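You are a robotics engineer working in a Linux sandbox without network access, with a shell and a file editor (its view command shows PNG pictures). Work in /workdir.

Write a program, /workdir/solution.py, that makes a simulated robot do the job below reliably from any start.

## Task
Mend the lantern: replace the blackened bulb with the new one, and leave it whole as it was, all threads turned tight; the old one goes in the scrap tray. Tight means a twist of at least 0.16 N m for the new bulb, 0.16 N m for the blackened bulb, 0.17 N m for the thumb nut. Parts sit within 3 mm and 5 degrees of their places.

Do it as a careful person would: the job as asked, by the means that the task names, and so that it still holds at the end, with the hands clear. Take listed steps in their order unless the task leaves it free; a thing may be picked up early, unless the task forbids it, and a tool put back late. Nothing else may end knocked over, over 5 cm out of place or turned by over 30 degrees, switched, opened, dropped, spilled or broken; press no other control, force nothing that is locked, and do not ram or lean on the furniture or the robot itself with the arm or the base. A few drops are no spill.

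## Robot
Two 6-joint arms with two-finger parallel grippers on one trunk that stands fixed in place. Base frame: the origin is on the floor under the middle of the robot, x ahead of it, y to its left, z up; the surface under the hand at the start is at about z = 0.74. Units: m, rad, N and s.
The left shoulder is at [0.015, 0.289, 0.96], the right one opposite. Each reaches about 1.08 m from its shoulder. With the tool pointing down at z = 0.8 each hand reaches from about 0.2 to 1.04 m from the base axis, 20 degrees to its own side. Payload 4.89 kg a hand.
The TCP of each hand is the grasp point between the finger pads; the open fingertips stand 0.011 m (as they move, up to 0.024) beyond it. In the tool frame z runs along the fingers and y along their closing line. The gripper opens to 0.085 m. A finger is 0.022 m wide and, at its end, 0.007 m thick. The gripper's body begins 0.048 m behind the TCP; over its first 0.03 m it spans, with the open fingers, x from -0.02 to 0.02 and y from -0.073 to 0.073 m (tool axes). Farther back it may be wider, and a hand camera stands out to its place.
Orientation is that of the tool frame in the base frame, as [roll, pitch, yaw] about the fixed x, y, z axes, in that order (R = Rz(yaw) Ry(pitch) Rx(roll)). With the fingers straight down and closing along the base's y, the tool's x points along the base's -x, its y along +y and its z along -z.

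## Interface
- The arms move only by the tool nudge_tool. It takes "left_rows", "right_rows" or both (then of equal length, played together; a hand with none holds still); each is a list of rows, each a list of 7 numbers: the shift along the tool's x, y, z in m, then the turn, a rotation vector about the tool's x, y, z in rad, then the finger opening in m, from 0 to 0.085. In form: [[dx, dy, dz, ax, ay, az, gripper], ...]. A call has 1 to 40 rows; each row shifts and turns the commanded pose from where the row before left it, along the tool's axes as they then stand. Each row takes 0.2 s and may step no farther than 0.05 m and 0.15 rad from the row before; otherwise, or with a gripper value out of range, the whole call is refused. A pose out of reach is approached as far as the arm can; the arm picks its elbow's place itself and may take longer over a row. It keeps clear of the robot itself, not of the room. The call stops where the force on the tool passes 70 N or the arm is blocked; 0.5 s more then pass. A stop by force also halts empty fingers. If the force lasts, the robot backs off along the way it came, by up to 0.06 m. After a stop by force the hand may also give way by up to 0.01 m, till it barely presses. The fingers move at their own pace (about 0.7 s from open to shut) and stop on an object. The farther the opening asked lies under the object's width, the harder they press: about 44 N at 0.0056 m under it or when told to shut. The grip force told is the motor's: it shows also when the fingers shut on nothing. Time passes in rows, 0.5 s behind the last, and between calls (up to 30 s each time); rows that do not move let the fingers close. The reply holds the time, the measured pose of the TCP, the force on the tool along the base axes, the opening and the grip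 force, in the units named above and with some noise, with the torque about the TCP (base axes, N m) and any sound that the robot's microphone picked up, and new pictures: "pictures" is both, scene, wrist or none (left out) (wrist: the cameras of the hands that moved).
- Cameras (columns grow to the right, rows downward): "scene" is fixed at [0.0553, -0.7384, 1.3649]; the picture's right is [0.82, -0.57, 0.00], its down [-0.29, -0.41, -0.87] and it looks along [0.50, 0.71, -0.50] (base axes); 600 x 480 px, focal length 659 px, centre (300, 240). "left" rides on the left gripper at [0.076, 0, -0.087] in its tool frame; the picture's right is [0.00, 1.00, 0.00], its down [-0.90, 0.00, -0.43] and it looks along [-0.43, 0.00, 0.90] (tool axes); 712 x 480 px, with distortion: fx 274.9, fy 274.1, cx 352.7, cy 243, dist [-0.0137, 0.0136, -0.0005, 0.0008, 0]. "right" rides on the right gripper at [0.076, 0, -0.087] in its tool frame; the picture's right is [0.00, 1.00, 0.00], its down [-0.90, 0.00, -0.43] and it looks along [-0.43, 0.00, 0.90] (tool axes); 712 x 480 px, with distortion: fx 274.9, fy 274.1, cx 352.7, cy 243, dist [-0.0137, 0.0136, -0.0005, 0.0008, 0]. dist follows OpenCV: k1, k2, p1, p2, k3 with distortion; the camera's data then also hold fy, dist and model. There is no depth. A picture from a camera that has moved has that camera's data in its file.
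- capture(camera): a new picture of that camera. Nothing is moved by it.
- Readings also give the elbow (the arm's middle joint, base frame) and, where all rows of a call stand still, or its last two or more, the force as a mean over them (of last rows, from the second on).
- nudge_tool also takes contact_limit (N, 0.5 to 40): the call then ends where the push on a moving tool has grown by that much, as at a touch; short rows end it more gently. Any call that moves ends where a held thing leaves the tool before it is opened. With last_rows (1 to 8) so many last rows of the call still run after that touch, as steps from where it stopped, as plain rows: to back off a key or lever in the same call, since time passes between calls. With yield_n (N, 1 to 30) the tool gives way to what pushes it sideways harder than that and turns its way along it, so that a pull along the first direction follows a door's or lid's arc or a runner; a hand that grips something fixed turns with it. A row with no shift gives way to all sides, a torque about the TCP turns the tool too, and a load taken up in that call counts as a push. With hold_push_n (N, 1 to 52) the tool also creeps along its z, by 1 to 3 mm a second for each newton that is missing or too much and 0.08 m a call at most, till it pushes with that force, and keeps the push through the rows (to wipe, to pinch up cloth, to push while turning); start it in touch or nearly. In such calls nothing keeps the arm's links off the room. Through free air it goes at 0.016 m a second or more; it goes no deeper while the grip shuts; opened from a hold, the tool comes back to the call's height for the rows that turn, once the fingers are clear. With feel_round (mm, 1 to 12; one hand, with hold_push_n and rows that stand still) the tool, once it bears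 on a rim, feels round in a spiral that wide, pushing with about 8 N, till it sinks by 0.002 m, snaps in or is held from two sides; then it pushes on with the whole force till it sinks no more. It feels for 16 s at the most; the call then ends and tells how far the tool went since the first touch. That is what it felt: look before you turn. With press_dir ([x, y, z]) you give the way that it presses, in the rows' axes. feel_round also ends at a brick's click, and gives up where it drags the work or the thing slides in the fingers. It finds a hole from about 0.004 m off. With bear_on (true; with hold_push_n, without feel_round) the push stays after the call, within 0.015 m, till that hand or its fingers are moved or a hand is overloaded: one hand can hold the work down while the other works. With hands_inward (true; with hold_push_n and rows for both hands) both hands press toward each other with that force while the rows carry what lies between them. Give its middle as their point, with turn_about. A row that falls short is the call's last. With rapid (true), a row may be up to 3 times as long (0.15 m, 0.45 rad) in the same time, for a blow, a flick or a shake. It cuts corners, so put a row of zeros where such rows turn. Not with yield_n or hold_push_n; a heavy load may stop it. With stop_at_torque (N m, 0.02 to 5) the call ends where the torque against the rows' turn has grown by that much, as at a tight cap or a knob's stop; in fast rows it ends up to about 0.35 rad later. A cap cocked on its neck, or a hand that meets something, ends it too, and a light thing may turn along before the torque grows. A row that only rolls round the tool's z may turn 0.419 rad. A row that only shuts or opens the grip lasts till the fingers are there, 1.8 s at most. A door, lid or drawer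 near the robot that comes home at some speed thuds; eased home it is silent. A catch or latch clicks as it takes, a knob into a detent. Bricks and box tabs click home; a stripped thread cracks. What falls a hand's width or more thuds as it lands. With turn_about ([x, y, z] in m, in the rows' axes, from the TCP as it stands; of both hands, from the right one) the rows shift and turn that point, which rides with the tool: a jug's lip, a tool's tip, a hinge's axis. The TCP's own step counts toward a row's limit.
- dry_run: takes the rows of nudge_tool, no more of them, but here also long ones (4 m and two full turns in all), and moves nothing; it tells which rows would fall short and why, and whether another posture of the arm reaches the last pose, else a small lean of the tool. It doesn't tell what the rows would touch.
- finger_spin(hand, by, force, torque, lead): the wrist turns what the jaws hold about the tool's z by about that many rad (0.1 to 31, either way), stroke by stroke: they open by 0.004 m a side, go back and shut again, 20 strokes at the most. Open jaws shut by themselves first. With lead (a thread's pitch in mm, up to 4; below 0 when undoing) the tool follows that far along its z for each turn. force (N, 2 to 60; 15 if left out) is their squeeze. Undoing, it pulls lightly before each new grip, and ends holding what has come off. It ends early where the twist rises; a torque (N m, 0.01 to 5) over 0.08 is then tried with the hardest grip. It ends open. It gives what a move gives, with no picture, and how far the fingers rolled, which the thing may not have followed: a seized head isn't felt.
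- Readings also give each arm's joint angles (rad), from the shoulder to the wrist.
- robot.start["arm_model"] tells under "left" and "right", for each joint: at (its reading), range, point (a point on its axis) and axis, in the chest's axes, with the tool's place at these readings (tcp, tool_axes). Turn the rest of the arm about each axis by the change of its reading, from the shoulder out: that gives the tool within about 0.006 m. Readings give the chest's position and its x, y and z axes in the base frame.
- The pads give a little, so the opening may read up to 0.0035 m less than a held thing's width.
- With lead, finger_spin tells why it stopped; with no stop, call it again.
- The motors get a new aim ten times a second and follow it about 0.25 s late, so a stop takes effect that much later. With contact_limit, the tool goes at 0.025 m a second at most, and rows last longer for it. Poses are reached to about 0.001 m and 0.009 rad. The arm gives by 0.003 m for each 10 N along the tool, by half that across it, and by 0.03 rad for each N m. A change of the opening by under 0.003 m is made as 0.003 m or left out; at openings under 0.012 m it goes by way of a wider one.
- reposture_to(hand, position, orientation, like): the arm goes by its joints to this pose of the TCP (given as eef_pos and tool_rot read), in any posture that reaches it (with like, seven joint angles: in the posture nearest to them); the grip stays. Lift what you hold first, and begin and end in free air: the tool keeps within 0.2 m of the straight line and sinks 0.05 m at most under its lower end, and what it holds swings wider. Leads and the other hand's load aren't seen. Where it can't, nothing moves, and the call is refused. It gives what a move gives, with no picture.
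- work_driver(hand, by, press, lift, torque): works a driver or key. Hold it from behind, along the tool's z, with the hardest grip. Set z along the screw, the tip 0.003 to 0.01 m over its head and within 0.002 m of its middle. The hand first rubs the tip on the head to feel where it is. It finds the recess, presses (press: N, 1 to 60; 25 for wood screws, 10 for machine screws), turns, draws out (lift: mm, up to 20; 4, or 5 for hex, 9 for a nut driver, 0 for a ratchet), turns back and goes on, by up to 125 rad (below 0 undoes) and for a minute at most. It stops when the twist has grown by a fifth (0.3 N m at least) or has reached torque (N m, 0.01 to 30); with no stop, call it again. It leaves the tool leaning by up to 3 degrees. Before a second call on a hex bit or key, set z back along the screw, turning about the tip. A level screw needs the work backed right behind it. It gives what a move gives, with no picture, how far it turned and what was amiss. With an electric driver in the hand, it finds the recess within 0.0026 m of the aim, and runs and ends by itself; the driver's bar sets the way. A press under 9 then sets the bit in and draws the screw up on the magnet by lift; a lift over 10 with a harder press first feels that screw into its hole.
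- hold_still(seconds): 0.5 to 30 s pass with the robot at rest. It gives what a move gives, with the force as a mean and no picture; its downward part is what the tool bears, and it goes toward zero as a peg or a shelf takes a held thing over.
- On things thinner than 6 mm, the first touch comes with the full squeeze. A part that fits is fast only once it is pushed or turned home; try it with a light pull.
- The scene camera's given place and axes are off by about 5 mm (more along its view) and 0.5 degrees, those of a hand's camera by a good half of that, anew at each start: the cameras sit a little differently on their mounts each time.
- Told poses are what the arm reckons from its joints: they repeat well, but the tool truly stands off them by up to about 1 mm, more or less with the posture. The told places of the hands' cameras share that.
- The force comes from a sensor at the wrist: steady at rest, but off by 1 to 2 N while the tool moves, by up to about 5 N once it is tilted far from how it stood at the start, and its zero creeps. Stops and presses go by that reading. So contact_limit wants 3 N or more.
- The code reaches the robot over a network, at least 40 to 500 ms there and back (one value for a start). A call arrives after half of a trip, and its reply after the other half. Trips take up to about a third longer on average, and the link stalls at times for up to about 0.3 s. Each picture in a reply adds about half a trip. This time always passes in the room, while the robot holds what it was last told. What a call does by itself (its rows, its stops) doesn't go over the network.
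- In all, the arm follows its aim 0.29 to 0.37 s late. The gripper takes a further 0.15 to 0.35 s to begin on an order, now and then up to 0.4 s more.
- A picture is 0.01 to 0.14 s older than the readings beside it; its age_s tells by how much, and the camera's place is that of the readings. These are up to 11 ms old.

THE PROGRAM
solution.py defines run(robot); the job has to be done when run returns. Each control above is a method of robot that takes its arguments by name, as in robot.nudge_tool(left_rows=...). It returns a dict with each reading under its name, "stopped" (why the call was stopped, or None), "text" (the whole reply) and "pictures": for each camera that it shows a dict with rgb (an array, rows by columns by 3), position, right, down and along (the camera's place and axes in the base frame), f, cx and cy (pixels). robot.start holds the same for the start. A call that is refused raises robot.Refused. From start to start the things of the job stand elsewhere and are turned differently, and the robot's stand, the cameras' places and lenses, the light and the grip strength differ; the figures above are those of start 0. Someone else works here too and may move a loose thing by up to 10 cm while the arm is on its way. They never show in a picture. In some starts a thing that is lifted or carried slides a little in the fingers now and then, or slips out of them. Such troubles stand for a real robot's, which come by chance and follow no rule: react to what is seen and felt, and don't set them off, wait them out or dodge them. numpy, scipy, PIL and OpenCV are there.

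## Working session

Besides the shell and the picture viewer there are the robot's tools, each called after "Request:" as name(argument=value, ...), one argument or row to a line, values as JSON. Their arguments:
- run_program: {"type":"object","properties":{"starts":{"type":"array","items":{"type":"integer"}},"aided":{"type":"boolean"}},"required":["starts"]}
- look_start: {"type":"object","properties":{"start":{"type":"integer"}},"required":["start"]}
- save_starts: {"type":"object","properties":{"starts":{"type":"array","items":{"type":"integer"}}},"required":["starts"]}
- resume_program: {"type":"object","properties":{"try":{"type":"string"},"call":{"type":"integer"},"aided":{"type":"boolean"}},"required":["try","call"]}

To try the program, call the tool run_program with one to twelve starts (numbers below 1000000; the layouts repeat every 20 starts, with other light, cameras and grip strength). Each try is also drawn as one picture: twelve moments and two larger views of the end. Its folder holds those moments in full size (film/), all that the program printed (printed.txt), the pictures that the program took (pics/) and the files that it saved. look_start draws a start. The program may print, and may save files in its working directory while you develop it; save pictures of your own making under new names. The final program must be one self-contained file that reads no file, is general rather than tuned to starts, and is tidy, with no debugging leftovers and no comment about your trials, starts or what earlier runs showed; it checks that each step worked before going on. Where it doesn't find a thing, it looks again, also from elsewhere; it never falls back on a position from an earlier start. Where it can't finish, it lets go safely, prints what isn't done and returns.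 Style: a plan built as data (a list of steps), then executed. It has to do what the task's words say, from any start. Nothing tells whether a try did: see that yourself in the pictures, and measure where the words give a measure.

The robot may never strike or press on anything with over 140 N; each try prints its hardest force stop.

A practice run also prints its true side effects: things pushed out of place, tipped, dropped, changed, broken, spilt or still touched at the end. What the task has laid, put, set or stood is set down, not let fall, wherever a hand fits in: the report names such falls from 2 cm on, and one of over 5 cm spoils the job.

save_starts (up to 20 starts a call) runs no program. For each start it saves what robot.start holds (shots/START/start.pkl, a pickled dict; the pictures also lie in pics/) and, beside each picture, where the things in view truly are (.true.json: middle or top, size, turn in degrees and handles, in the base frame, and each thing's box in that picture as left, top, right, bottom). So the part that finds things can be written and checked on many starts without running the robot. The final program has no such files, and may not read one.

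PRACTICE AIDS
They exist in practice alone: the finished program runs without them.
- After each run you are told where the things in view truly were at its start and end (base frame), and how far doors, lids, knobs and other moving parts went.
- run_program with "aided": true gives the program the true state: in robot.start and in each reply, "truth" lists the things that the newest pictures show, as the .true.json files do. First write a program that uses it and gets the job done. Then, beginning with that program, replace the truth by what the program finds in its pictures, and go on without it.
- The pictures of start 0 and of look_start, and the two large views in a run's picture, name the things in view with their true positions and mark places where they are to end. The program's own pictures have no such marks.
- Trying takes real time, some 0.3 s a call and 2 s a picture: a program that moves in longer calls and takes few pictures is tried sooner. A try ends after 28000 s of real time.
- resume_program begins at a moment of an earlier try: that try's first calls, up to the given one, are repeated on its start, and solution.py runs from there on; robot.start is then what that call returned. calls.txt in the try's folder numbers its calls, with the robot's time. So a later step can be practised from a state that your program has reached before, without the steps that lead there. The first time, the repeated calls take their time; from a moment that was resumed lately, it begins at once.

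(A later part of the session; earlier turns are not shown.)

```bash
cd /workdir; cat src/b_see.py
```

```text
# ---------------------------------------------------------------- seeing

def bench_colour(rgb):
    """The commonest warm, bright colour in the part of a survey that shows the front of the bench."""
    height, width = rgb.shape[:2]
    middle = rgb[height // 5:height // 2, width // 4:width * 3 // 4]
    pixels = cv2.blur(middle.astype(np.float32), (5, 5))[::3, ::3].reshape(-1, 3) + 1
    tint = np.log(pixels[:, [0, 2]] / pixels[:, [1]])
    warmth = tint[:, 0] - tint[:, 1]
    weights = np.clip((warmth - 0.08) / 0.1, 0, 1) * (warmth < 0.45) * (tint[:, 0] > -0.03) * pixels[:, 1] ** 2
    counts, r, b = np.histogram2d(*tint.T, bins=100, range=[[-0.5, 0.5], [-0.5, 0.5]], weights=weights + 1e-6)
    i, j = np.unravel_index(ndimage.gaussian_filter(counts, 1.5).argmax(), counts.shape)
    near = np.hypot(tint[:, 0] - r[i] - 0.005, tint[:, 1] - b[j] - 0.005) < 0.035
    return np.average(pixels, axis=0, weights=near * weights + 1e-6)


class Camera:
    """A hand camera: its told seat on the tool, the error of that seat, and the bench's colour in it."""

    def __init__(self, picture, tool_position, tool_axes):
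        self.seat = (picture["position"] - tool_position) @ tool_axes
        self.axes = np.array([picture[axis] for axis in ("right", "down", "along")]) @ tool_axes
        self.error = np.zeros(6)
        self.bench_colour = None


class View:
    """A picture, with the geometry to go between its pixels and the room."""

    def __init__(self, picture, camera, tool_position, tool_axes):
        self.picture, self.camera = picture, camera
        self.tool_position, self.tool_axes = tool_position, tool_axes
        if camera.bench_colour is None:
            camera.bench_colour = bench_colour(picture["rgb"])
        self.rgb = (picture["rgb"] / camera.bench_colour).astype(np.float32)
        self._shades = {}

    def pose(self, error=None):
        """The camera's place, and its axes as rows."""
        error = self.camera.error if error is None else error
        axes = Rotation.from_rotvec(error[3:]).as_matrix() @ self.camera.axes @ self.tool_axes.T
        return self.tool_position + self.tool_axes @ (self.camera.seat + error[:3]), axes

    @property
    def eye(self):
        return self.pose()[0]

    def project(self, points, error=None):
        eye, axes = self.pose(error)
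        local = (np.asarray(points) - eye) @ axes.T
        depth = np.maximum(local[..., 2], 1e-3)
        x, y = np.clip(local[..., 0] / depth, -2, 2), np.clip(local[..., 1] / depth, -2, 2)
        k1, k2, p1, p2, k3 = self.picture.get("dist", np.zeros(5))
        rr = x * x + y * y
        gain = 1 + rr * (k1 + rr * (k2 + rr * k3))
        u = x * gain + 2 * p1 * x * y + p2 * (rr + 2 * x * x)
        v = y * gain + p1 * (rr + 2 * y * y) + 2 * p2 * x * y
        f = self.picture["f"]
        return np.stack([f * u + self.picture["cx"], self.picture.get("fy", f) * v + self.picture["cy"]], -1)

    def shows(self, point, radius):
        """Whether a level disc lies wholly in the picture."""
        pixels = self.project(grid(point, radius, radius))
        return bool(((pixels > 2) & (pixels < np.array(self.rgb.shape[1::-1]) - 3)).all())

    def slide(self, point, z):
        """Where the line of sight through a point passes the height z."""
        eye = self.eye
        return eye + (point - eye) * (z - eye[2]) / (point[..., 2:] - eye[2])

    def colour(self, name):
        """How well each pixel fits a named colour, from 0 to 1."""
        if name not in self._shades:
            red, green, blue = cv2.split(cv2.GaussianBlur(self.rgb, (0, 0), 0.9) + 0.01)
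            fit, light = (self.glare(), green / self.lighting()) if name == "brass" else (0 * green, green)
            for r, b, r_spread, b_spread, least in COLOURS[name]:
                off = ((np.log(red / green) - r) / r_spread) ** 2 + ((np.log(blue / green) - b) / b_spread) ** 2
                fit = np.maximum(fit, np.clip(1.5 - off, 0, 1) * np.clip(4 * light / least - 3, 0, 1))
            if name == "dark":
                fit *= np.clip((0.62 - green) / 0.15, 0, 1)
            elif name == "brass":
                fit *= 1 - self.colour("tape")
            self._shades[name] = fit
        return self._shades[name]

    def bare_bench(self):
        return np.max([self.colour(name) for name in ("bench", "tape", "tape's edge")], axis=0)

    def past_edge(self):
        """One in the pixels that lie past the bench's front edge, in a picture taken at yaw zero."""
        rows = np.maximum.accumulate(self.bare_bench().mean(1) > 0.15)
        return np.outer(rows, np.ones(self.rgb.shape[1])).astype(np.float32)

    def shade_of(self, shape):
        """How well each pixel fits a part; the floor in front of the bench has the bulbs' colours too."""
        return self.colour(shape.colour) * (self.past_edge() if shape.outline is BULB_OUTLINE else 1)

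    def mix(self, name):
        mixed = self.rgb @ np.array(MIXES[name], np.float32)
        return np.maximum(mixed, self.glare()) if name == "brass" else mixed

    def lighting(self):
        """How much brighter than the bench in the survey the surroundings of each pixel are; one at least."""
        level = cv2.blur(cv2.medianBlur(np.ascontiguousarray(self.picture["rgb"][::8, ::8, 1]), 19), (5, 5))
        return np.maximum(cv2.resize(np.float32(level / self.camera.bench_colour[1]), self.rgb.shape[1::-1]), 1)

    def glare(self):
        """Where a lamp's mirror image has washed out the colour, as it does on brass."""
        light, lighting = self.rgb[..., :2].mean(2), self.lighting()
        brightest = np.minimum(255 / float(self.camera.bench_colour[:2].mean()), 1.55 * lighting)
        return np.clip((light - np.maximum(0.86 * brightest, 1.08 * lighting)) / (0.09 * brightest), 0, 1)

    def sample(self, image, points):
        """The image's values where a two-dimensional array of points shows; zero out of view."""
        pixels = self.project(points).astype(np.float32)
        return cv2.remap(image.astype(np.float32), pixels[..., 0], pixels[..., 1], cv2.INTER_LINEAR)


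def grid(centre, half, step):
    """A level square of points."""
    ticks = np.arange(-half, half + step / 2, step)
    x, y = np.meshgrid(ticks, ticks, indexing="ij")
    return np.stack([x, y, 0 * x], -1) + centre


def ring_mean(image, inner, outer):
    """The mean over a ring round each cell; radii in cells."""
    ticks = np.arange(-math.ceil(outer), math.ceil(outer) + 1)
    distance = np.hypot(*np.meshgrid(ticks, ticks))
    kernel = ((distance >= inner) & (distance <= outer)).astype(np.float32)
    return cv2.filter2D(image, -1, kernel / kernel.sum(), borderType=cv2.BORDER_CONSTANT)


def triangulate(views, points):
    """The point nearest to the lines of sight through points found in several views."""
    rays = [(point - view.eye) / np.linalg.norm(point - view.eye) for view, point in zip(views, points)]
    flatten = [np.eye(3) - np.outer(ray, ray) for ray in rays]
    return np.linalg.solve(sum(flatten), sum(matrix @ view.eye for matrix, view in zip(flatten, views)))


def find_discs(view, shape, radius, centre, half, least):
    """Round patches of a part's colour and a given size on the level of centre, as (score, point), best first."""
    step = radius / 8
    points = grid(centre, half + 2 * radius, step)
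    patch = view.sample(view.shade_of(shape), points)
    score = ring_mean(patch, 2.5, 7) - ring_mean(patch, 11, 15)
    score = cv2.GaussianBlur(score, (0, 0), 1.0)
    peaks = (score == ndimage.maximum_filter(score, 13)) & (score > least)
    found = [(float(s), p) for s, p in zip(score[peaks], points[peaks]) if apart(p, centre) < half * 1.42]
    return sorted(found, key=lambda item: -item[0])


def fit_rim(view, colour, centre, radius, depth=0.0, axes=None, use=None, sign=1, reach=0.004):
    """Fit a circle to a coloured thing's outline and return its middle, radius and the share that fits.

    The circle lies level, or along the two given axes. With a depth it is the top of a cylinder
    whose side wall shows too. use(directions) picks the parts of the rim to go by; sign -1 fits a hole.
    """
    axes = np.eye(3)[:2] if axes is None else np.asarray(axes)
    normal = np.cross(axes[0], axes[1])
    angles = np.linspace(0, 2 * math.pi, 72, endpoint=False)
    flat = np.stack([np.cos(angles), np.sin(angles)], 1)
    if use is not None:
        flat = flat[use(flat @ axes)]
    outward, eye = flat @ axes, view.eye
    design = np.column_stack([flat, np.ones(len(flat))])
    fine = view.mix(colour)
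    coarse = view.colour(colour) if colour in COLOURS else fine
    centre, share = np.array(centre, float), 0.0
    pixel = max(0.0005, np.linalg.norm(centre - eye) / view.picture["f"])
    passes = (coarse, reach), (coarse, max(reach / 2, 2 * pixel)), (fine, 2.2 * pixel), (fine, 1.8 * pixel)
    for image, span in passes:
        rim = centre + radius * outward
        if depth:
            lower = rim - depth * normal - eye
            lower = eye + lower * ((centre - eye) @ normal) / (lower @ normal)[:, None]
            rim = np.where((((lower - rim) * outward).sum(1) > 0)[:, None], lower, rim)
        steps = np.linspace(-span - 2 * pixel, span + 2 * pixel, 81)
        pitch = steps[1] - steps[0]
        profiles = view.sample(image, rim[:, None] + steps[None, :, None] * outward[:, None])
        fall = -sign * ndimage.gaussian_filter1d(profiles, 0.7 * pixel / pitch, axis=1, order=1, mode="nearest")
        fall[:, abs(steps) > span] = 0
        offsets, strength = steps[fall.argmax(1)], fall.max(1)
        valid = (strength > 0.25 * np.percentile(strength, 75)) & (abs(offsets) < span - pitch)
        weights, shift = valid.astype(float), np.zeros(3)
        for tolerance in np.geomspace(2 * span, max(1.2 * pixel, span / 3), 6):
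            weighted = design.T * weights
            shift = np.linalg.solve(weighted @ design + np.diag([0.1, 0.1, 0.5]), weighted @ offsets)
            weights = valid * np.clip(1 - ((offsets - design @ shift) / tolerance) ** 2, 0, 1) ** 2
        centre, radius, share = centre + shift[:2] @ axes, radius + shift[2], float(np.mean(weights > 0.2))
    return centre, radius, share


def find_nut(view, guess, half=0.012):
    """The middle of the top of the nut nearest to a guess, or None."""
    found = find_discs(view, NUT, NUT_RADIUS, guess, half, least=0.5)
    for _, point in sorted(found, key=lambda item: apart(item[1], guess)):
        sight = point - view.eye
        point = point + at(sight, 0) * NUT_HEAD / 2 / abs(sight[2])
        top, radius, share = fit_rim(view, "brass", point, NUT_RADIUS, depth=NUT_HEAD)
        if share > 0.5 and abs(radius - NUT_RADIUS) < 0.0015 and view.shows(top, radius):
            return top
    return None


def darkest_mouth(view, guess, half):
    """The point near a guess that looks most like the dark mouth of a nut's bore, and how clearly."""
    points = grid(guess, half + NUT_RADIUS, 0.0004)
    light = view.sample(view.mix("light"), points)
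    face = ring_mean(light, 11, 20)
    uneven = np.sqrt(np.maximum(ring_mean(light ** 2, 11, 20) - face ** 2, 0))
    score = (face - ring_mean(light, 0, 7) - uneven) / (face + 0.05)
    score[np.linalg.norm(points - guess, axis=-1) > half] = -1
    return points.reshape(-1, 3)[score.argmax()], score.max()


def find_bore(view, guess, half=0.006):
    """The middle of a loose nut's top, told by the mouth of its bore, or None."""
    mouth, contrast = darkest_mouth(view, guess, half)
    mouth, radius, share = fit_rim(view, "light", mouth, NUT_BORE, sign=-1, reach=0.0012)
    return mouth if contrast > 0.12 and share > 0.6 and abs(radius - NUT_BORE) < 0.0007 else None


def find_knob(view, guess, half=0.012):
    """The middle of the top of the cage's knob, seen from nearly straight above, or None."""
    for _, point in find_discs(view, CAGE, KNOB_RADIUS, guess, half, least=0.4):
        top, radius, share = fit_rim(view, "red", point, KNOB_RADIUS, depth=0.012)
        if share > 0.4 and abs(radius - KNOB_RADIUS) < 0.002:
            return top
    return None


def find_lantern(view, centre, half):
    """The two nuts of the whole lantern, the left one first, or None.

    Only the real lantern has brass discs of this size and spacing, red ears between them and a knob
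    at the right height; the printed ones on the leaflet do not fit.
    """
    discs = find_discs(view, NUT, NUT_RADIUS, at(centre, NUT_TOP), half, least=0.45)[:12]
    best, best_score = None, 0.0
    for score_a, a in discs:
        for score_b, b in discs:
            if a[1] <= b[1] or abs(apart(a, b) - 2 * EAR_REACH) > 0.007:
                continue
            middle = (a + b) / 2
            knob = view.sample(view.colour("red"), grid(at(middle, KNOB_TOP - 0.003), 0.005, 0.001)).mean()
            flanks = [grid(at(middle + (nut - middle) * 1.55, BENCH), 0.03, 0.003) for nut in (a, b)]
            on_bench = max(view.sample(view.colour("bench"), flank).mean() for flank in flanks)
            score = score_a * score_b * knob * min(1.0, 4 * on_bench)
            if score > max(best_score, 0.15):
                best, best_score = [a, b], score
    return best


def calibrate(camera, sightings, points):
    """Find the mount's error and the true places of fixed points from their pixels in many views.

    sightings are (view, name, pixel); points maps each name to a first guess at its known height.
    Returns the better points and the typical misfit in pixels.
    """
    names = list(points)
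    first = np.array([points[name] for name in names])

    def misfit(values):
        error, shifts = values[:6], values[6:].reshape(-1, 3)
        pixels = [view.project(first[names.index(name)] + shifts[names.index(name)], error) - pixel
                  for view, name, pixel in sightings]
        return np.concatenate([np.ravel(pixels) / 0.3, error[:3] / 0.004, error[3:] / 0.008, shifts[:, 2] / 0.0003])

    start = np.concatenate([camera.error, np.zeros(3 * len(names))])
    result = least_squares(misfit, start, loss="soft_l1", f_scale=1.5, x_scale=0.001)
    camera.error = result.x[:6]
    better = {name: at(point, points[name][2]) for name, point in zip(names, first + result.x[6:].reshape(-1, 3))}
    return better, 0.3 * float(np.sqrt(np.mean(result.fun[:2 * len(sightings)] ** 2)))


def find_ear_holes(view, middle, z, half):
    """The two holes of the cage's ears near a place, or None."""
    step = 0.0005
    points = grid(at(middle, z), EAR_REACH + half + 0.01, step)
    patch = view.sample(view.mix("red"), points)
    ring = ring_mean(patch, 9, 13)
    score = (ring - ring_mean(patch, 0, 6)) / (abs(ring) + 0.03)
    score *= ring_mean(view.sample(view.colour("red"), points), 10, 13) > 0.75
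    peaks = (score == ndimage.maximum_filter(score, 15)) & (score > 0.35)
    holes = sorted(zip(score[peaks], points[peaks]), key=lambda item: -item[0])[:40]
    pairs = [(score_a + score_b, a, b) for i, (score_a, a) in enumerate(holes) for score_b, b in holes[:i]
             if abs(apart(a, b) - 2 * EAR_REACH) < 0.008 and apart((a + b) / 2, middle) < half]
    if not pairs:
        return None
    _, a, b = max(pairs, key=lambda item: item[0])
    return [fit_rim(view, "red", hole, 0.0031, sign=-1, reach=0.0016)[0] for hole in (a, b)]


def fit_globe(view, colour, guess):
    """The middle of a bulb's globe, its distance taken from its apparent size, or None."""
    sight = (guess - view.eye) / np.linalg.norm(guess - view.eye)
    sideways = np.cross(sight, view.pose()[1][1])
    sideways /= np.linalg.norm(sideways)
    neck = sight * sight[2] - UP
    centre, radius, share = fit_rim(view, colour, guess, GLOBE_RADIUS, axes=[sideways, np.cross(sight, sideways)],
                                    use=lambda outward: outward @ neck < 0.4, reach=0.007)
    if share < 0.4 or abs(radius - GLOBE_RADIUS) > 0.005:
        return None
    ray = centre - view.eye
    return view.eye + ray * GLOBE_RADIUS / radius * math.hypot(1, radius / np.linalg.norm(ray))


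def trace_held_globe(view, guess):
    """The middle of a globe between the fingers, by those arcs of its outline that the pads do not shade."""
    red, green, blue = cv2.split(np.log(cv2.GaussianBlur(view.rgb, (0, 0), 0.9) + 0.05))
    image = np.dstack([green, 5 * (blue - red)])
    angles = np.radians(np.concatenate([np.arange(26, 58, 2), np.arange(124, 156, 2), np.arange(222, 320, 3)]))
    best = np.array(guess, float)
    for span in (0.01, 0.0012):
        ticks = np.linspace(-span, span, 41)
        centres = best + np.stack(np.meshgrid(ticks, 0.0, ticks), -1).reshape(-1, 3) @ view.tool_axes.T
        rays = centres - view.eye
        distance = np.linalg.norm(rays, axis=1, keepdims=True)
        sideways = np.cross(rays, view.pose()[1][1])
        sideways /= np.linalg.norm(sideways, axis=1, keepdims=True)
        upward = np.cross(rays / distance, sideways)
        outward = sideways[:, None] * np.cos(angles)[:, None] + upward[:, None] * np.sin(angles)[:, None]
        radius = (GLOBE_RADIUS / np.sqrt(1 - (GLOBE_RADIUS / distance) ** 2))[..., None]
        inside, outside = (view.sample(image, centres[:, None] + outward * (radius + gap)) for gap in (-0.0006, 0.0006))
        best = centres[np.sqrt(np.linalg.norm(inside - outside, axis=-1)).mean(1).argmax()]
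    return best


def find_dark_globe(view, guess, half, avoid=()):
    """Where the blackened globe shows on the level of a guess, or None; its sharp outline tells it from shadows."""
    step = 0.001
    points = grid(guess, half + 2 * GLOBE_RADIUS, step)
    light = view.sample(view.mix("light"), points)
    slope = np.array(np.gradient(cv2.GaussianBlur(np.log(light + 0.03), (0, 0), 1)))
    slope /= np.hypot(*slope) + 0.015
    cells, outline = np.mgrid[-31:32, -31:32], 0.0
    for radius in GLOBE_RADIUS / step * np.arange(0.93, 1.3, 0.07):
        ring = abs(np.hypot(*cells) - radius) < 1
        outward = (cells * ring / radius / ring.sum()).astype(np.float32)
        outline = np.maximum(outline, sum(cv2.filter2D(part, -1, way) for part, way in zip(slope, outward)))
    dark = ring_mean(view.sample(view.shade_of(OLD_BULB), points), 0, 0.7 * GLOBE_RADIUS / step)
    score = outline * (dark > 0.6) * (abs(points - guess).max(-1) < half)
    for other in avoid:
        score *= np.linalg.norm(points - view.slide(other, guess[2]), axis=-1) > 0.02
    note("dark globe", float(score.max()))  #dev
    return points.reshape(-1, 3)[score.argmax()] if score.max() > 0.45 else None


def find_tray(view, guess, half):
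    """The middle of the yellow tray's floor, or None."""
    step = 0.002
    points = grid(at(guess, TRAY_RIM), half + 0.1, step)
    yellow = ndimage.binary_closing(view.sample(view.colour("yellow"), points) > 0.4, iterations=2)
    labels, count = ndimage.label(ndimage.binary_opening(ndimage.binary_fill_holes(yellow), iterations=2))
    if not count:
        return None
    cells = np.argwhere(labels == 1 + np.bincount(labels.ravel())[1:].argmax())
    middle, sides, _ = cv2.minAreaRect(cells.astype(np.float32))
    note("tray", sorted(round(side * step, 3) for side in sides))  #dev
    if min(sides) * step < 0.07:
        return None
    return at(points[0, 0] + at(middle, 0) * step, TRAY_FLOOR)


@dataclass
class Pose:
    """How a part lies: its waist, the height that it rests on, its tilt, and the heading that its top leans to."""
    waist: np.ndarray
    floor: float
    tilt: float
    heading: float
    free: bool = False  # whether it has bare bench all round it


def rings_of(shape, tilt, turn=0.0):
    """Rings of points round a tilted part, from its waist."""
    angles = np.linspace(0, 2 * math.pi, 24, endpoint=False)
    rings = [np.stack([radius * np.cos(angles), radius * np.sin(angles), 0 * angles + height - shape.waist], 1)
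             for height, radius in shape.outline]
    return np.array(rings) @ Rotation.from_euler("yz", [tilt, turn]).as_matrix().T


def silhouette(view, rings, middle, step, half):
    """What a part hides of the level of middle, on a grid of 2 * half + 1 cells a side."""
    cells = ((view.slide(rings, middle[2]) - middle)[..., 1::-1] / step + half) * 3 + 1
    image = np.zeros((6 * half + 3, 6 * half + 3), np.float32)
    for pair in zip(cells, cells[1:]):
        cv2.fillConvexPoly(image, cv2.convexHull(np.rint(np.concatenate(pair)).astype(np.int32)), 1.0)
    return cv2.resize(image, (2 * half + 1, 2 * half + 1), interpolation=cv2.INTER_AREA)


def fit_pose(views, shape, guess, floor, turns=72):
    """The resting pose near a guess whose silhouettes fit best, and for each view how well, from 0 to 1."""
    size = shape.outline[-1][0] / 2 + shape.radius
    step, half, reach = size / 32, 40, 24
    poses = [(math.radians(tilt), turn) for tilt in shape.rests
             for turn in np.linspace(-math.pi, math.pi, turns if tilt % 180 else 1, endpoint=False)]
    middle = at(guess, floor + shape.radius)
    for _ in range(2):
        points = grid(middle, (half + reach) * step, step)
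        patches = [view.sample(view.shade_of(shape), points) for view in views]
        closed = [ndimage.binary_closing(patch > 0.4, iterations=math.ceil(0.0016 / step)) for patch in patches]
        patches = [np.maximum(patch, ndimage.binary_fill_holes(mask)) for patch, mask in zip(patches, closed)]
        candidates = []
        for tilt, turn in poses:
            rings = rings_of(shape, tilt, turn)
            waist = at(middle, floor - rings[..., 2].min())
            shades = [silhouette(view, waist + rings, middle, step, half) for view in views]
            gain = sum(cv2.matchTemplate(2 * patch - 1, shade, cv2.TM_CCORR) for patch, shade in zip(patches, shades))
            cell = np.array(np.unravel_index(gain.argmax(), gain.shape))
            pose = Pose(waist + at(cell - reach, 0) * step, floor, tilt, turn)
            candidates.append((gain.max(), pose, shades, cell))
        _, pose, shades, (i, j) = max(candidates, key=lambda candidate: candidate[0])
        middle = pose.waist
    fits = []
    for patch, shade in zip(patches, shades):
        patch = patch[i:i + 2 * half + 1, j:j + 2 * half + 1]
        border = ndimage.binary_dilation(shade > 0, iterations=6) & (shade == 0)
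        fits.append((patch * shade).sum() / shade.sum() - patch[border].mean())
    return pose, np.array(fits)


def find_part(view, shape, guess, half, avoid=()):
    """The waist of the part nearest to a guess, leaving aside what hides the points to avoid, or None."""
    middle = at(guess, BENCH + shape.radius)
    if shape is OLD_BULB:
        return find_dark_globe(view, middle, half, avoid)
    discs = find_discs(view, shape, shape.radius * 1.1, middle, half, least=0.2)[:12]
    discs.sort(key=lambda item: apart(item[1], guess))
    for floor, (_, point) in itertools.product((BENCH,) if shape is CAGE else (BENCH, CAGE_SEAT), discs):
        pose, fits = fit_pose([view], shape, view.slide(point, floor + shape.radius), floor, turns=12)
        if fits[0] > 0.65 and all(apart(pose.waist, view.slide(other, pose.waist[2])) > 0.02 for other in avoid):
            return pose.waist
    return None


def read_pose(views, shape, guess):
    """How a part lies, from views all round it, the first from straight above; None where they disagree."""
    if shape is OLD_BULB:
        return read_dark_bulb(views, guess)
    around = views[0].sample(views[0].colour("yellow"), grid(at(guess, TRAY_FLOOR), 2 * shape.radius, 0.002))
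    floors = (TRAY_FLOOR,) if around.mean() > 0.4 else (BENCH,) if shape is CAGE else (BENCH, HOLDER_TOP, CAGE_SEAT)
    pose, fits = max((fit_pose(views, shape, guess, floor) for floor in floors), key=lambda fit: fit[1].sum())
    clear = [view for view, fit in zip(views, fits) if fit > 0.85 * np.median(fits)]
    if len(clear) < 3:
        return None
    pose, fits = fit_pose(clear, shape, pose.waist, pose.floor)
    note("pose", pose.waist * 1000, pose.floor, round(math.degrees(pose.tilt)), round(math.degrees(pose.heading)), fits)  #dev
    if fits.min() < 0.55:
        return None
    if shape is NUT and pose.tilt < 1:
        pose = read_lean(views[0], pose.waist, pose.floor)
    pose.free = lies_free(views[0], shape, pose.waist)
    return pose


def read_dark_bulb(views, guess):
    """The blackened bulb's pose: its globe's height tells whether it lies, and its bright cap which way."""
    sightings = [(view, find_dark_globe(view, guess, 0.05)) for view in views]
    sightings = [(view, point) for view, point in sightings if point is not None]
    for chosen in (sightings, *itertools.combinations(sightings, 3)) if len(sightings) > 2 else ():
        globe = triangulate(*zip(*chosen))
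        misses = [apart(view.slide(point, globe[2]), globe) for view, point in chosen]
        note("dark bulb", globe * 1000, np.round(misses, 3))  #dev
        if globe[2] > BENCH + 0.01 and max(misses) < 0.007:
            break
    else:
        return None
    if globe[2] > BENCH + 0.04:
        return Pose(globe, globe[2] - GLOBE_OVER_FOOT, 0.0, 0.0)
    tilt, turns = math.radians(OLD_BULB.rests[1]), np.linspace(-math.pi, math.pi, 72, endpoint=False)
    rings = np.array([globe + rings_of(OLD_BULB, tilt, turn).mean(1) for turn in turns])
    caps, necks = (np.linspace(rings[:, first], rings[:, first + 1], 9, axis=1) for first in (1, 2))
    fit = sum(view.sample(view.colour("white"), caps) + view.sample(view.colour("dark"), necks) for view in views)
    turn = turns[ndimage.gaussian_filter1d(fit.mean(1), 3, mode="wrap").argmax()]
    return Pose(globe, globe[2] - GLOBE_RADIUS, tilt, turn)


def read_lean(view, guess, floor):
    """The pose of a nut that looks upright from above: where it leans on its rim, its bore is off the middle."""
    top = fit_rim(view, "brass", at(guess, floor + NUT_HEIGHT), NUT_RADIUS, depth=NUT_HEAD)[0]
    off = darkest_mouth(view, top, 0.0048)[0] - top
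    note("bore off", off * 1000)  #dev
    tilt = math.radians(NUT.rests[1]) if np.linalg.norm(off) > 0.0016 else 0.0
    return Pose(at(top, floor + NUT.waist), floor, tilt, math.atan2(off[1], off[0]))


def lies_free(view, shape, place):
    """Whether there is bare bench all round a standing part that is seen from above."""
    inner = 1.4 * shape.radius
    points = grid(at(place, BENCH), inner + 0.014, 0.001)
    out = np.linalg.norm((points - place)[..., :2], axis=-1)
    share = np.mean(view.sample(view.bare_bench(), points)[(out > inner) & (out < inner + 0.014)] > 0.3)
    note("free", share)  #dev
    return share > (0.6 if shape is CAGE else 0.9)


class BenchMap:
    """How far each place of the bench is from anything on it, from tape, and from the front edge."""
    STEP, HALF = 0.004, 0.32

    def __init__(self, view, centre):
        self.points = grid(at(centre, BENCH), self.HALF, self.STEP)
        self.room, self.to_tape = (self.room_on(view.sample(bare, self.points) > 0.3)
                                   for bare in (view.bare_bench(), view.colour("bench")))
        self.to_edge = np.cumsum(view.sample(view.past_edge(), self.points), axis=0) * self.STEP

    def room_on(self, bare):
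        taken = ndimage.binary_opening(~bare, np.ones((2, 2)))
        return ndimage.distance_transform_edt(np.pad(~taken, 1))[1:-1, 1:-1] * self.STEP

    def distance(self, place):
        return np.linalg.norm(self.points[..., :2] - np.asarray(place)[:2], axis=-1)

    def reserve(self, place, radius):
        self.room = np.minimum(self.room, self.distance(place) - radius)

    def room_at(self, places):
        cells = np.moveaxis(np.atleast_2d(places) - self.points[0, 0], -1, 0)[:2] / self.STEP
        return ndimage.map_coordinates(self.room, cells, order=1)
```

```bash
cd /workdir; cat src/c_move.py src/d_thread.py; cat dev/x10.py; cat dev/show.sh; ls runs | tail -20
```

```text
# ---------------------------------------------------------------- moving

ROW_SHIFT, ROW_CARRY, ROW_TURN, ROW_ROLL = 0.04, 0.02, 0.14, 0.418
SHUT, WIDE_OPEN = 0.0, 0.085
FINGERS_DOWN = np.diag([-1.0, 1.0, -1.0])
FINGER_WIDTH = 0.022
# Balls that cover the gripper's body, its camera and the wrist: x, y, z in the tool's axes, and the radius.
BODY_BALLS = [(0, -0.05, -0.07, 0.025), (0, 0, -0.07, 0.025), (0, 0.05, -0.07, 0.025), (0.04, 0, -0.09, 0.025),
              (0.076, 0, -0.09, 0.028), (0, 0, -0.14, 0.05), (0, 0, -0.21, 0.06), (0, 0, -0.28, 0.06),
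              (0, 0, -0.35, 0.06)]


class Dropped(Trouble):
    """What the hand held is gone."""


def attitude(yaw, lean=(0.0, 0.0, 0.0)):
    """The tool's axes with the fingers down, turned by yaw and then leant by a rotation vector."""
    return Rotation.from_rotvec(lean).as_matrix() @ Rotation.from_euler("z", yaw).as_matrix() @ FINGERS_DOWN


def pitched(yaw, angle):
    """The lean about the fingers' closing line; above zero it raises the camera's side."""
    return angle * np.cross(UP, heading(yaw))


def finger_length(opening):
    """How far the fingertips stand beyond the TCP."""
    return 0.024 - 1.8 * opening ** 2


def hand_balls(axes, opening):
    """The middles, from the TCP, and the radii of balls that cover the hand."""
    fingers = [(x, side * (opening / 2 + out), z, radius) for side in (-1, 1) for x, out, z, radius in
               ((-0.006, 0.003, 0.014, 0.005), (0.006, 0.003, 0.014, 0.005), (0, 0.006, -0.008, 0.011),
                (0, 0.016, -0.034, 0.015))]
    balls = np.array(BODY_BALLS + fingers)
    return balls[:, :3] @ axes.T, balls[:, 3]


class Hand:
    """One arm with its gripper and camera. At yaw 0 the camera is on the robot's side of the fingers."""

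    def __init__(self, robot, side):
        self.robot, self.side = robot, side
        self.reading = robot.start
        self.opening = WIDE_OPEN
        self.camera = Camera(robot.start["pictures"][side], self.position, self.axes)
        self.pivot = np.add(robot.start["chest position"], robot.start["arm_model"][side]["point"][0])

    def read(self, name):
        return np.array(self.reading[f"{self.side}_{name}"], float)

    @property
    def position(self):
        return self.read("eef_pos")

    @property
    def axes(self):
        return Rotation.from_euler("xyz", self.read("tool_rot")).as_matrix()

    @property
    def lean(self):
        tip = np.cross(-UP, self.axes[:, 2])
        size = np.linalg.norm(tip)
        return tip * math.atan2(size, -self.axes[2, 2]) / max(size, 1e-9)

    @property
    def yaw(self):
        upright = Rotation.from_rotvec(-self.lean).as_matrix() @ self.axes
        return math.atan2(-upright[1, 0], -upright[0, 0])

    @property
    def width(self):
        return float(self.read("grip_width"))

    @property
    def holds(self):
        return self.opening == SHUT and self.width > 0.004

    @property
    def twist(self):
        """The torque that resists a clockwise turn."""
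        return float(self.read("moment")[2])

    def play(self, rows, pictures="none", **options):
        """Run rows; True where a touch or a torque that was asked for ended them."""
        for first in range(0, len(rows), 40):
            part = [[float(value) for value in row] for row in rows[first:first + 40]]
            self.reading = self.robot.nudge_tool(**{f"{self.side}_rows": part}, pictures=pictures, **options)
            self.opening = part[-1][6]
            why = self.reading["stopped"]
            if not why:
                continue
            if "left the tool" in why or "shut on nothing" in why:
                raise Dropped(why)
            if "as much as was asked" in why or "amount asked" in why or "feel_round" in options:
                return True
            raise Trouble(why)
        return False

    def rows_to(self, position, yaw, lean=(0.0, 0.0, 0.0)):
        """Rows along the straight line from the present pose, gentler ones with a thing in the hand."""
        step = ROW_CARRY if self.opening == SHUT else ROW_SHIFT
        shift, yaw_0, lean_0, axes = position - self.position, self.yaw, self.lean, self.axes
        turn = math.hypot(yaw - yaw_0, np.linalg.norm(lean - lean_0))
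        count = max(1, math.ceil(np.linalg.norm(shift) / step), math.ceil(turn / ROW_TURN))
        rows = []
        for share in np.arange(1, count + 1) / count:
            ahead = attitude(yaw_0 + share * (yaw - yaw_0), lean_0 + share * (lean - lean_0))
            rows.append([*(shift @ axes / count), *Rotation.from_matrix(axes.T @ ahead).as_rotvec(), self.opening])
            axes = ahead
        return rows

    def move(self, position, yaw=None, lean=(0.0, 0.0, 0.0), opening=None, touch=None):
        """Go to a pose; with touch (N), slowly, and True where something was met on the way."""
        self.opening = self.opening if opening is None else opening
        rows = self.rows_to(position, self.yaw if yaw is None else yaw, np.array(lean))
        met = self.play(rows, contact_limit=touch) if touch else self.play(rows)
        if not met and np.linalg.norm(self.position - position) > 0.012:
            raise Trouble("the hand did not get to where it was sent")
        return met

    def settle(self, position, yaw, lean=(0.0, 0.0, 0.0)):
        """Go to a pose in free air and take out what is left of the error."""
        for _ in range(3):
            self.move(position, yaw, lean)
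            if np.linalg.norm(self.position - position) < 0.0003:
                break

    def lower(self, position, force, expected=0.0):
        """Go down till something bears; True under the expected height, over which a touch is tried twice."""
        if self.move(position, lean=self.lean, touch=force) and self.position[2] > expected:
            self.move(position, lean=self.lean, touch=force)
        return self.position[2] <= expected

    def insert(self, position, mouth):
        """Lower the held part into a fit, feeling round where it stops on a rim; True once it is under the mouth."""
        if not self.lower(position, 5, mouth):
            note("rim", (self.position - position) * 1000)  #dev
            self.play([push_row(0, SHUT)], hold_push_n=8, feel_round=4)
        note("inserted", (self.position - position) * 1000)  #dev
        return self.position[2] <= mouth and apart(self.position, position) < 0.005

    def travel(self, position, yaw, over, opening=None, lean=(0.0, 0.0, 0.0)):
        """Go up to the height over, across, and down to a pose."""
        if self.position[2] < over - 0.005:
            self.move(at(self.position, over), lean=self.lean)
        if np.linalg.norm(self.lean) > 0.1:
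            self.move(self.position)
        if position[2] < over - 0.005:
            self.move(at(position, over), yaw, opening=opening)
        self.move(position, yaw, lean, opening)

    def grip(self, opening):
        self.play([[0, 0, 0, 0, 0, 0, opening]])

    def rest(self):
        self.grip(self.opening)

    def look(self):
        self.play([push_row(0, self.opening)], pictures="wrist")
        return View(self.reading["pictures"][self.side], self.camera, self.position, self.axes)


def roll_rows(angle, pitch, opening, fast=True):
    """Rows that turn about the tool's axis, clockwise from above, and follow a thread's pitch."""
    count = max(1, math.ceil(abs(angle) / (ROW_ROLL if fast else ROW_TURN)))
    return [[0, 0, pitch * angle / count / (2 * math.pi), 0, 0, angle / count, opening]] * count


def push_row(distance, opening):
    return [0, 0, distance, 0, 0, 0, opening]


# ---------------------------------------------------------------- threads

SEATING_TWIST = 0.13
PULL = 0.0022


class Jammed(Trouble):
    """A part stopped turning well above its seat."""


@dataclass
class Thread:
    """A stud or the socket, and how the hand works the part on it."""
    name: str
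    axis: np.ndarray    # the hand's place when it grips the seated part
    yaw: float          # the middle of the arc that the hand has room for
    arc: float
    pitch: float
    run: float          # how far the part rises before it comes free
    width: float
    opening: float
    twist: float        # to tighten it with, in N m: well over what counts as tight
    rise: float = 0.0   # how far the part is over its seat now; None where no part is known to be on

    def advance(self, angle):
        """How far a turn moves the part."""
        return angle * self.pitch / (2 * math.pi)

    def start(self, direction):
        """The yaw at which a stroke begins; direction 1 tightens, -1 undoes."""
        return self.yaw + direction * self.arc / 2

    def stroke(self, direction, fast):
        """The rows of one stroke; a coarse thread is always turned slowly."""
        return roll_rows(direction * self.arc, self.pitch, SHUT, fast and self.pitch < 0.002)


def grip_on(hand, thread, height, direction, then=()):
    """From open jaws: line up with the thread at the start of the arc, shut, and go on with some rows."""
    hand.play([*hand.rows_to(thread.axis + height * UP, thread.start(direction)), push_row(0, SHUT), *then])
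    if abs(hand.width - thread.width) > 0.004:
        thread.rise = None
        raise Trouble(f"the jaws did not close on the {thread.name}")


def let_go_and_return(hand, thread, direction, before=()):
    """Open the jaws and roll back to the start of the arc."""
    back = hand.yaw - thread.start(direction)
    hand.play([*before, push_row(0, thread.opening), *roll_rows(back, 0, thread.opening)])


def unscrew(hand, thread):
    """Turn a part off its thread, stroke by stroke, with a light pull after each; ends holding it."""
    stroke = thread.advance(thread.arc)
    for _ in range(math.ceil(2 * thread.run / stroke)):
        height = float(np.clip(thread.rise - 0.001, 0, thread.run - 0.002))
        grip_on(hand, thread, height, -1, then=[*thread.stroke(-1, fast=True), push_row(-PULL, SHUT)])
        thread.rise += stroke
        followed = hand.position[2] - thread.axis[2] - height - stroke > PULL / 2
        if followed and not hand.move(hand.position + 0.004 * UP, touch=5):
            note("off", thread.rise)  #dev
            thread.rise = None
            return
        let_go_and_return(hand, thread, -1, before=[push_row(PULL, SHUT)])
    raise Trouble(f"the {thread.name} does not come off")


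def start_thread(hand, thread, seated):
    """Set the held part on its thread and turn it till it holds a pull; seated is the hand's place with it home."""
    hand.settle(seated + (thread.run + 0.015) * UP, thread.start(1))
    if not hand.insert(seated, seated[2] + 1.35 * thread.run):
        raise Trouble(f"the {thread.name} does not go onto its thread")
    if hand.position[2] < seated[2] + 0.35 * thread.run:
        raise Trouble(f"the {thread.name} slides past its thread")
    for _ in range(math.ceil(3 * math.pi / thread.arc)):
        pivot = (at(thread.axis, hand.position[2]) - hand.position) @ hand.axes
        hand.play([push_row(0.001, SHUT), *thread.stroke(1, fast=False)], stop_at_torque=0.2,
                  turn_about=[float(value) for value in pivot * (np.linalg.norm(pivot) > 0.001)])
        pressed = hand.position[2]
        hand.play([push_row(-0.001 - PULL, SHUT)])
        caught = hand.position[2] - pressed < PULL / 2
        note("start_thread", pressed - thread.axis[2], hand.position[2] - pressed, caught)  #dev
        let_go_and_return(hand, thread, 1, before=[push_row(PULL, SHUT)])
        if caught:
            thread.rise = thread.run - thread.advance(thread.arc)
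            return
        grip_on(hand, thread, thread.run, 1)
    raise Trouble(f"the {thread.name} does not catch its thread")


def tighten(hand, thread, zero, wanted):
    """Go on with the present stroke in small steps; return the greatest twist that was met twice running."""
    twist, met = 0.0, 0.0
    while met < wanted:
        step = float(np.clip((wanted - hand.twist + zero) / 1.5, 0.025, 0.08))
        if hand.yaw - step < thread.start(-1):
            break
        hand.play(roll_rows(step, thread.pitch, SHUT, False))
        met, twist = max(met, min(twist, hand.twist - zero)), hand.twist - zero
        note("tighten", round(twist, 2))  #dev
    return met


def screw_home(hand, thread):
    """Turn a started part down till it is tight; ends with open jaws.

    The strokes are fast, then slow near the seat, and go step by step once the part resists.
    Where weak jaws slip first, a little less twist has to do.
    """
    wanted, seated = thread.twist, False
    while thread.rise > -thread.run:
        zero, near = hand.twist, thread.rise < thread.advance(thread.arc + 2.5)
        grip_on(hand, thread, max(thread.rise, 0.0), 1)
        stopped = not seated and hand.play(thread.stroke(1, fast=not near),
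                                           stop_at_torque=SEATING_TWIST if near else 2 * SEATING_TWIST)
        resists = hand.twist - zero > SEATING_TWIST
        twist = tighten(hand, thread, zero, wanted) if seated or stopped else 0.0
        thread.rise -= thread.advance(thread.start(1) - hand.yaw)
        if twist >= wanted:
            hand.grip(thread.opening)
            note("tight", thread.rise, zero, hand.twist)  #dev
            if thread.rise > 0.0015:
                raise Jammed(f"the {thread.name} jams above its seat")
            thread.rise = 0.0
            return
        if seated and twist > SEATING_TWIST:
            wanted = max(0.8 * thread.twist, wanted - 0.015)
        seated = resists or twist > SEATING_TWIST or thread.rise < -0.0003
        let_go_and_return(hand, thread, 1)
    thread.rise = 0.0
    raise Trouble(f"the {thread.name} does not get tight")

def _fall(job, i, rng):
    nut, stud, hand = job.nuts[i], job.studs[i], job.hand
    job.locate(nut)
    nut.spot, nut.yaw = nut.place, job.free_yaw(nut, nut.place)
    job.take(nut, nut.place + nut.reach * UP, nut.yaw)
    off = rng.uniform(0.002, 0.03) * heading(rng.uniform(-math.pi, math.pi))
    off[1] = abs(off[1]) * 0.4 * (1 if i == 0 else -1)
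    job.carry(stud.axis + off + rng.uniform(0.025, 0.058) * UP, stud.yaw)
    hand.grip(0.04); job.held = None; nut.place = at(hand.position, BENCH); nut.stands = False
    note('DROP at', (hand.position * 1000).round(), off * 1000)
def _exp(robot):
    rng = np.random.default_rng(int(abs(robot.start['pictures']['left']['rgb'][::7, ::7].astype(int).sum())))
    job = Job(robot)
    for step in PLAN[:5]:
        if not attempt(robot, job, step): return
    out = []
    for k in range(8):
        i = 1 if k % 3 < 2 else 0
        job.bench = BenchMap(job.survey(), job.centre)
        if not attempt(robot, job, Step('fall', _fall, (i, rng), 2)): break
        job.back_off()
        out.append(attempt(robot, job, Step('recover', Job.take_nut_off, (i,))))
        if not out[-1]: break
    print(out); job.survey()
_run = _exp
#!/bin/bash
# show.sh RUN [from-pattern] [to-pattern]: notes and changes of the truth only
awk "/${2:-.}/,/${3:-^ZZZ}/" /workdir/runs/$1/log.txt | grep -v '^# tighten\|^# bore\|^# tray\|^# socket' | sed -e 's/ F[-0-9.,]* M[-0-9.,]*//' -e 's/the force on the tool changed by as much/touch/' -e 's/ nud / /' -e 's/np.float64//g' -e 's/\(\.[0-9][0-9][0-9]\)[0-9]*/\1/g' -e 's/SLIP\[[^]]*\]->\[[^]]*\],/SL/' | grep '^#\|[CNOn](\|STOP' | tr -s ' ' | cut -c1-${W:-140}
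029_start181
029_start182
029_start183
029_start184
029_start185
029_start186
029_start187
030_start181
030_start182
030_start183
030_start188
030_start189
030_start191
030_start195
030_start197
031_start202
031_start203
031_start207
031_start215
031_start218
```

```bash
cd /workdir; grep -n "rake" runs/031_start*/log.txt | cut -c1-200; for r in 203; do n=$(grep -n "# rake" runs/031_start$r/log.txt | head -1 | cut -d: -f1); sed -n "$((n-28)),$((n+8))p" runs/031_start$r/log.txt | cut -c1-260; done
```

```text
runs/031_start202/log.txt:734:# rake [601.5125 152.3813 752.    ] [28.2843 28.2843  0.    ] -0.5236 [0.2875 0.2187 8.2592]
runs/031_start203/log.txt:547:# rake [ 586.8688 -122.3205  749.75  ] [-38.637  -10.3528   0.    ] 1.0472 [ 0.4312 -0.0795 19.7092]
runs/031_start203/log.txt:618:# rake [ 586.611 -122.211  749.75 ] [-38.637  -10.3528   0.    ] 1.0472 [-0.211   0.511  19.4092]
runs/031_start203/log.txt:689:# rake [ 587.0024 -122.2977  749.75  ] [-38.637  -10.3528   0.    ] 1.0472 [ 0.1976  0.6977 19.7092]
runs/031_start207/log.txt:312:# rake [552.6645 -17.1642 749.75  ] [-40.   0.   0.] 0.7854 [-0.3645 -0.3358 19.7092]
runs/031_start215/log.txt:386:# rake [ 487.6235 -164.9557  752.    ] [ 10.3528 -38.637    0.    ] -1.309 [ 0.2765 -0.5443 10.2592]
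runs/031_start215/log.txt:457:# rake [ 490.1097 -179.5363  749.75  ] [  0. -40.   0.] -1.0472 [ 0.4903  0.4363 11.8092]
436 t1039 nud  586.8,-122.2,927.4 y0.25 F1.1,0.6,0.5 M-0.07,0.17,0.0 w0.0417 g0.1 
437 t1044 nud contact=6 587.9,-121.7,828.4 y0.25 F0.5,0.7,0.7 M-0.11,0.12,0.03 w0.0417 g0.0 STOP the force on the tool changed by as much
438 t1046 nud contact=6 588.0,-121.7,828.3 y0.25 F0.9,0.9,0.4 M-0.16,0.14,0.03 w0.0417 g0.0 STOP the force on the tool changed by as much C(614,-59,824,-90,0)
# TROUBLE recover : the hand met something at the thumb nut
439 t1047 nud  587.9,-121.6,828.4 y0.25 F0.7,1.1,0.5 M-0.18,0.13,0.03 w0.0417 g0.0 
440 t1049 nud  587.9,-121.6,828.4 y0.26 F1.2,0.8,0.6 M-0.13,0.2,0.02 w0.0507 g0.1 
441 t1051 nud contact=15 587.2,-122.4,858.3 y0.26 F1.0,0.7,0.2 M-0.1,0.16,-0.01 w0.0507 g0.0 
442 t1053 nud  587.3,-121.9,928.0 y0.26 F1.0,0.7,0.5 M-0.1,0.17,0.02 w0.0507 g0.2 
# STEP recover
443 t1055 nud  689.0,-123.4,959.5 y-0.00 F0.7,1.3,0.5 M-0.2,0.13,0.03 w0.0851 g0.2 
444 t1056 nud  688.8,-123.4,959.6 y0.00 F0.3,1.2,0.3 M-0.18,0.07,0.01 w0.0851 g0.1 
445 t1058 nud  627.7,-122.1,979.5 y-0.00 F0.9,0.7,0.0 M-0.06,0.15,0.0 w0.0851 g0.1 
446 t1059 nud  628.2,-122.0,980.5 y-0.00 F0.7,0.9,0.0 M-0.12,0.12,0.01 w0.0851 g0.0 
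447 t1061 nud  664.5,-122.3,959.8 y-0.00 F0.3,1.0,0.7 M-0.14,0.04,0.0 w0.0851 g0.2 
448 t1062 nud  664.3,-122.5,959.9 y-0.00 F0.3,0.7,0.8 M-0.11,0.05,-0.01 w0.0851 g0.0 
449 t1064 nud  664.8,27.8,959.4 y-0.00 F0.5,0.5,0.8 M-0.06,0.07,0.0 w0.0851 g0.0 
450 t1066 nud  664.7,27.6,959.8 y-0.00 F0.8,1.3,0.9 M-0.18,0.1,-0.01 w0.0851 g0.1 
451 t1068 nud  514.1,-123.1,960.0 y-0.00 F0.9,1.3,0.5 M-0.23,0.15,0.01 w0.0851 g0.0 
452 t1070 nud  514.5,-122.7,959.9 y-0.00 F1.2,1.0,0.7 M-0.16,0.18,0.02 w0.0851 g0.0 
453 t1072 nud  663.7,-273.5,960.4 y-0.00 F0.6,0.7,0.5 M-0.13,0.1,0.02 w0.0851 g0.1 
454 t1073 nud  663.6,-273.1,960.4 y-0.00 F0.6,0.9,0.6 M-0.16,0.1,0.02 w0.0851 g0.0 
# pose [ 587.0984 -122.6978  749.75  ] 0.74 0 -180 [0.9373 0.9259 0.9465]
# bore off [0. 0. 0.]
# free 0.7226
455 t1080 nud  587.4,-121.6,928.7 y1.05 F1.3,0.4,0.7 M-0.04,0.2,0.02 w0.0115 g0.1 
456 t1087 nud contact=6 587.3,-122.3,793.2 y1.04 F0.6,1.1,1.5 M-0.14,0.08,0.01 w0.0115 g0.1 STOP the force on the tool changed by as much
457 t1089 nud contact=4 587.4,-122.4,793.2 y1.04 F0.6,1.2,1.1 M-0.13,0.09,0.02 w0.0115 g0.0 STOP the force on the tool changed by as much
458 t1090 nud contact=4 587.3,-122.4,793.2 y1.04 F0.7,1.1,1.4 M-0.12,0.11,0.02 w0.0115 g0.1 STOP the force on the tool changed by as much
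# rake [ 586.8688 -122.3205  749.75  ] [-38.637  -10.3528   0.    ] 1.0472 [ 0.4312 -0.0795 19.7092]
459 t1093 nud hold_pu=4 548.9,-132.5,781.9 y1.04 F0.8,0.8,0.7 M-0.1,0.12,0.03 w0.0115 g0.1 
460 t1095 nud  548.6,-132.5,832.1 y1.04 F1.0,0.9,0.2 M-0.15,0.16,0.0 w0.0115 g0.0 
461 t1096 nud  548.0,-132.7,928.8 y1.04 F0.7,1.1,0.6 M-0.15,0.12,0.0 w0.0115 g0.0 
462 t1099 nud  628.4,-122.3,979.2 y0.00 F0.9,0.6,0.4 M-0.1,0.08,0.03 w0.0851 g0.1 
463 t1100 nud  628.3,-122.1,979.3 y0.00 F0.7,0.3,0.6 M-0.06,0.05,0.03 w0.0851 g0.0 
464 t1102 nud  664.0,-122.8,960.4 y0.00 F0.5,0.8,1.1 M-0.14,0.08,0.01 w0.0851 g0.0 
465 t1104 nud  664.1,-122.9,960.1 y0.00 F0.5,0.9,1.2 M-0.14,0.08,0.02 w0.0851 g0.1 
466 t1106 nud  663.7,27.5,960.6 y-0.01 F0.5,0.5,0.5 M-0.05,0.08,0.03 w0.0851 g0.1 
```

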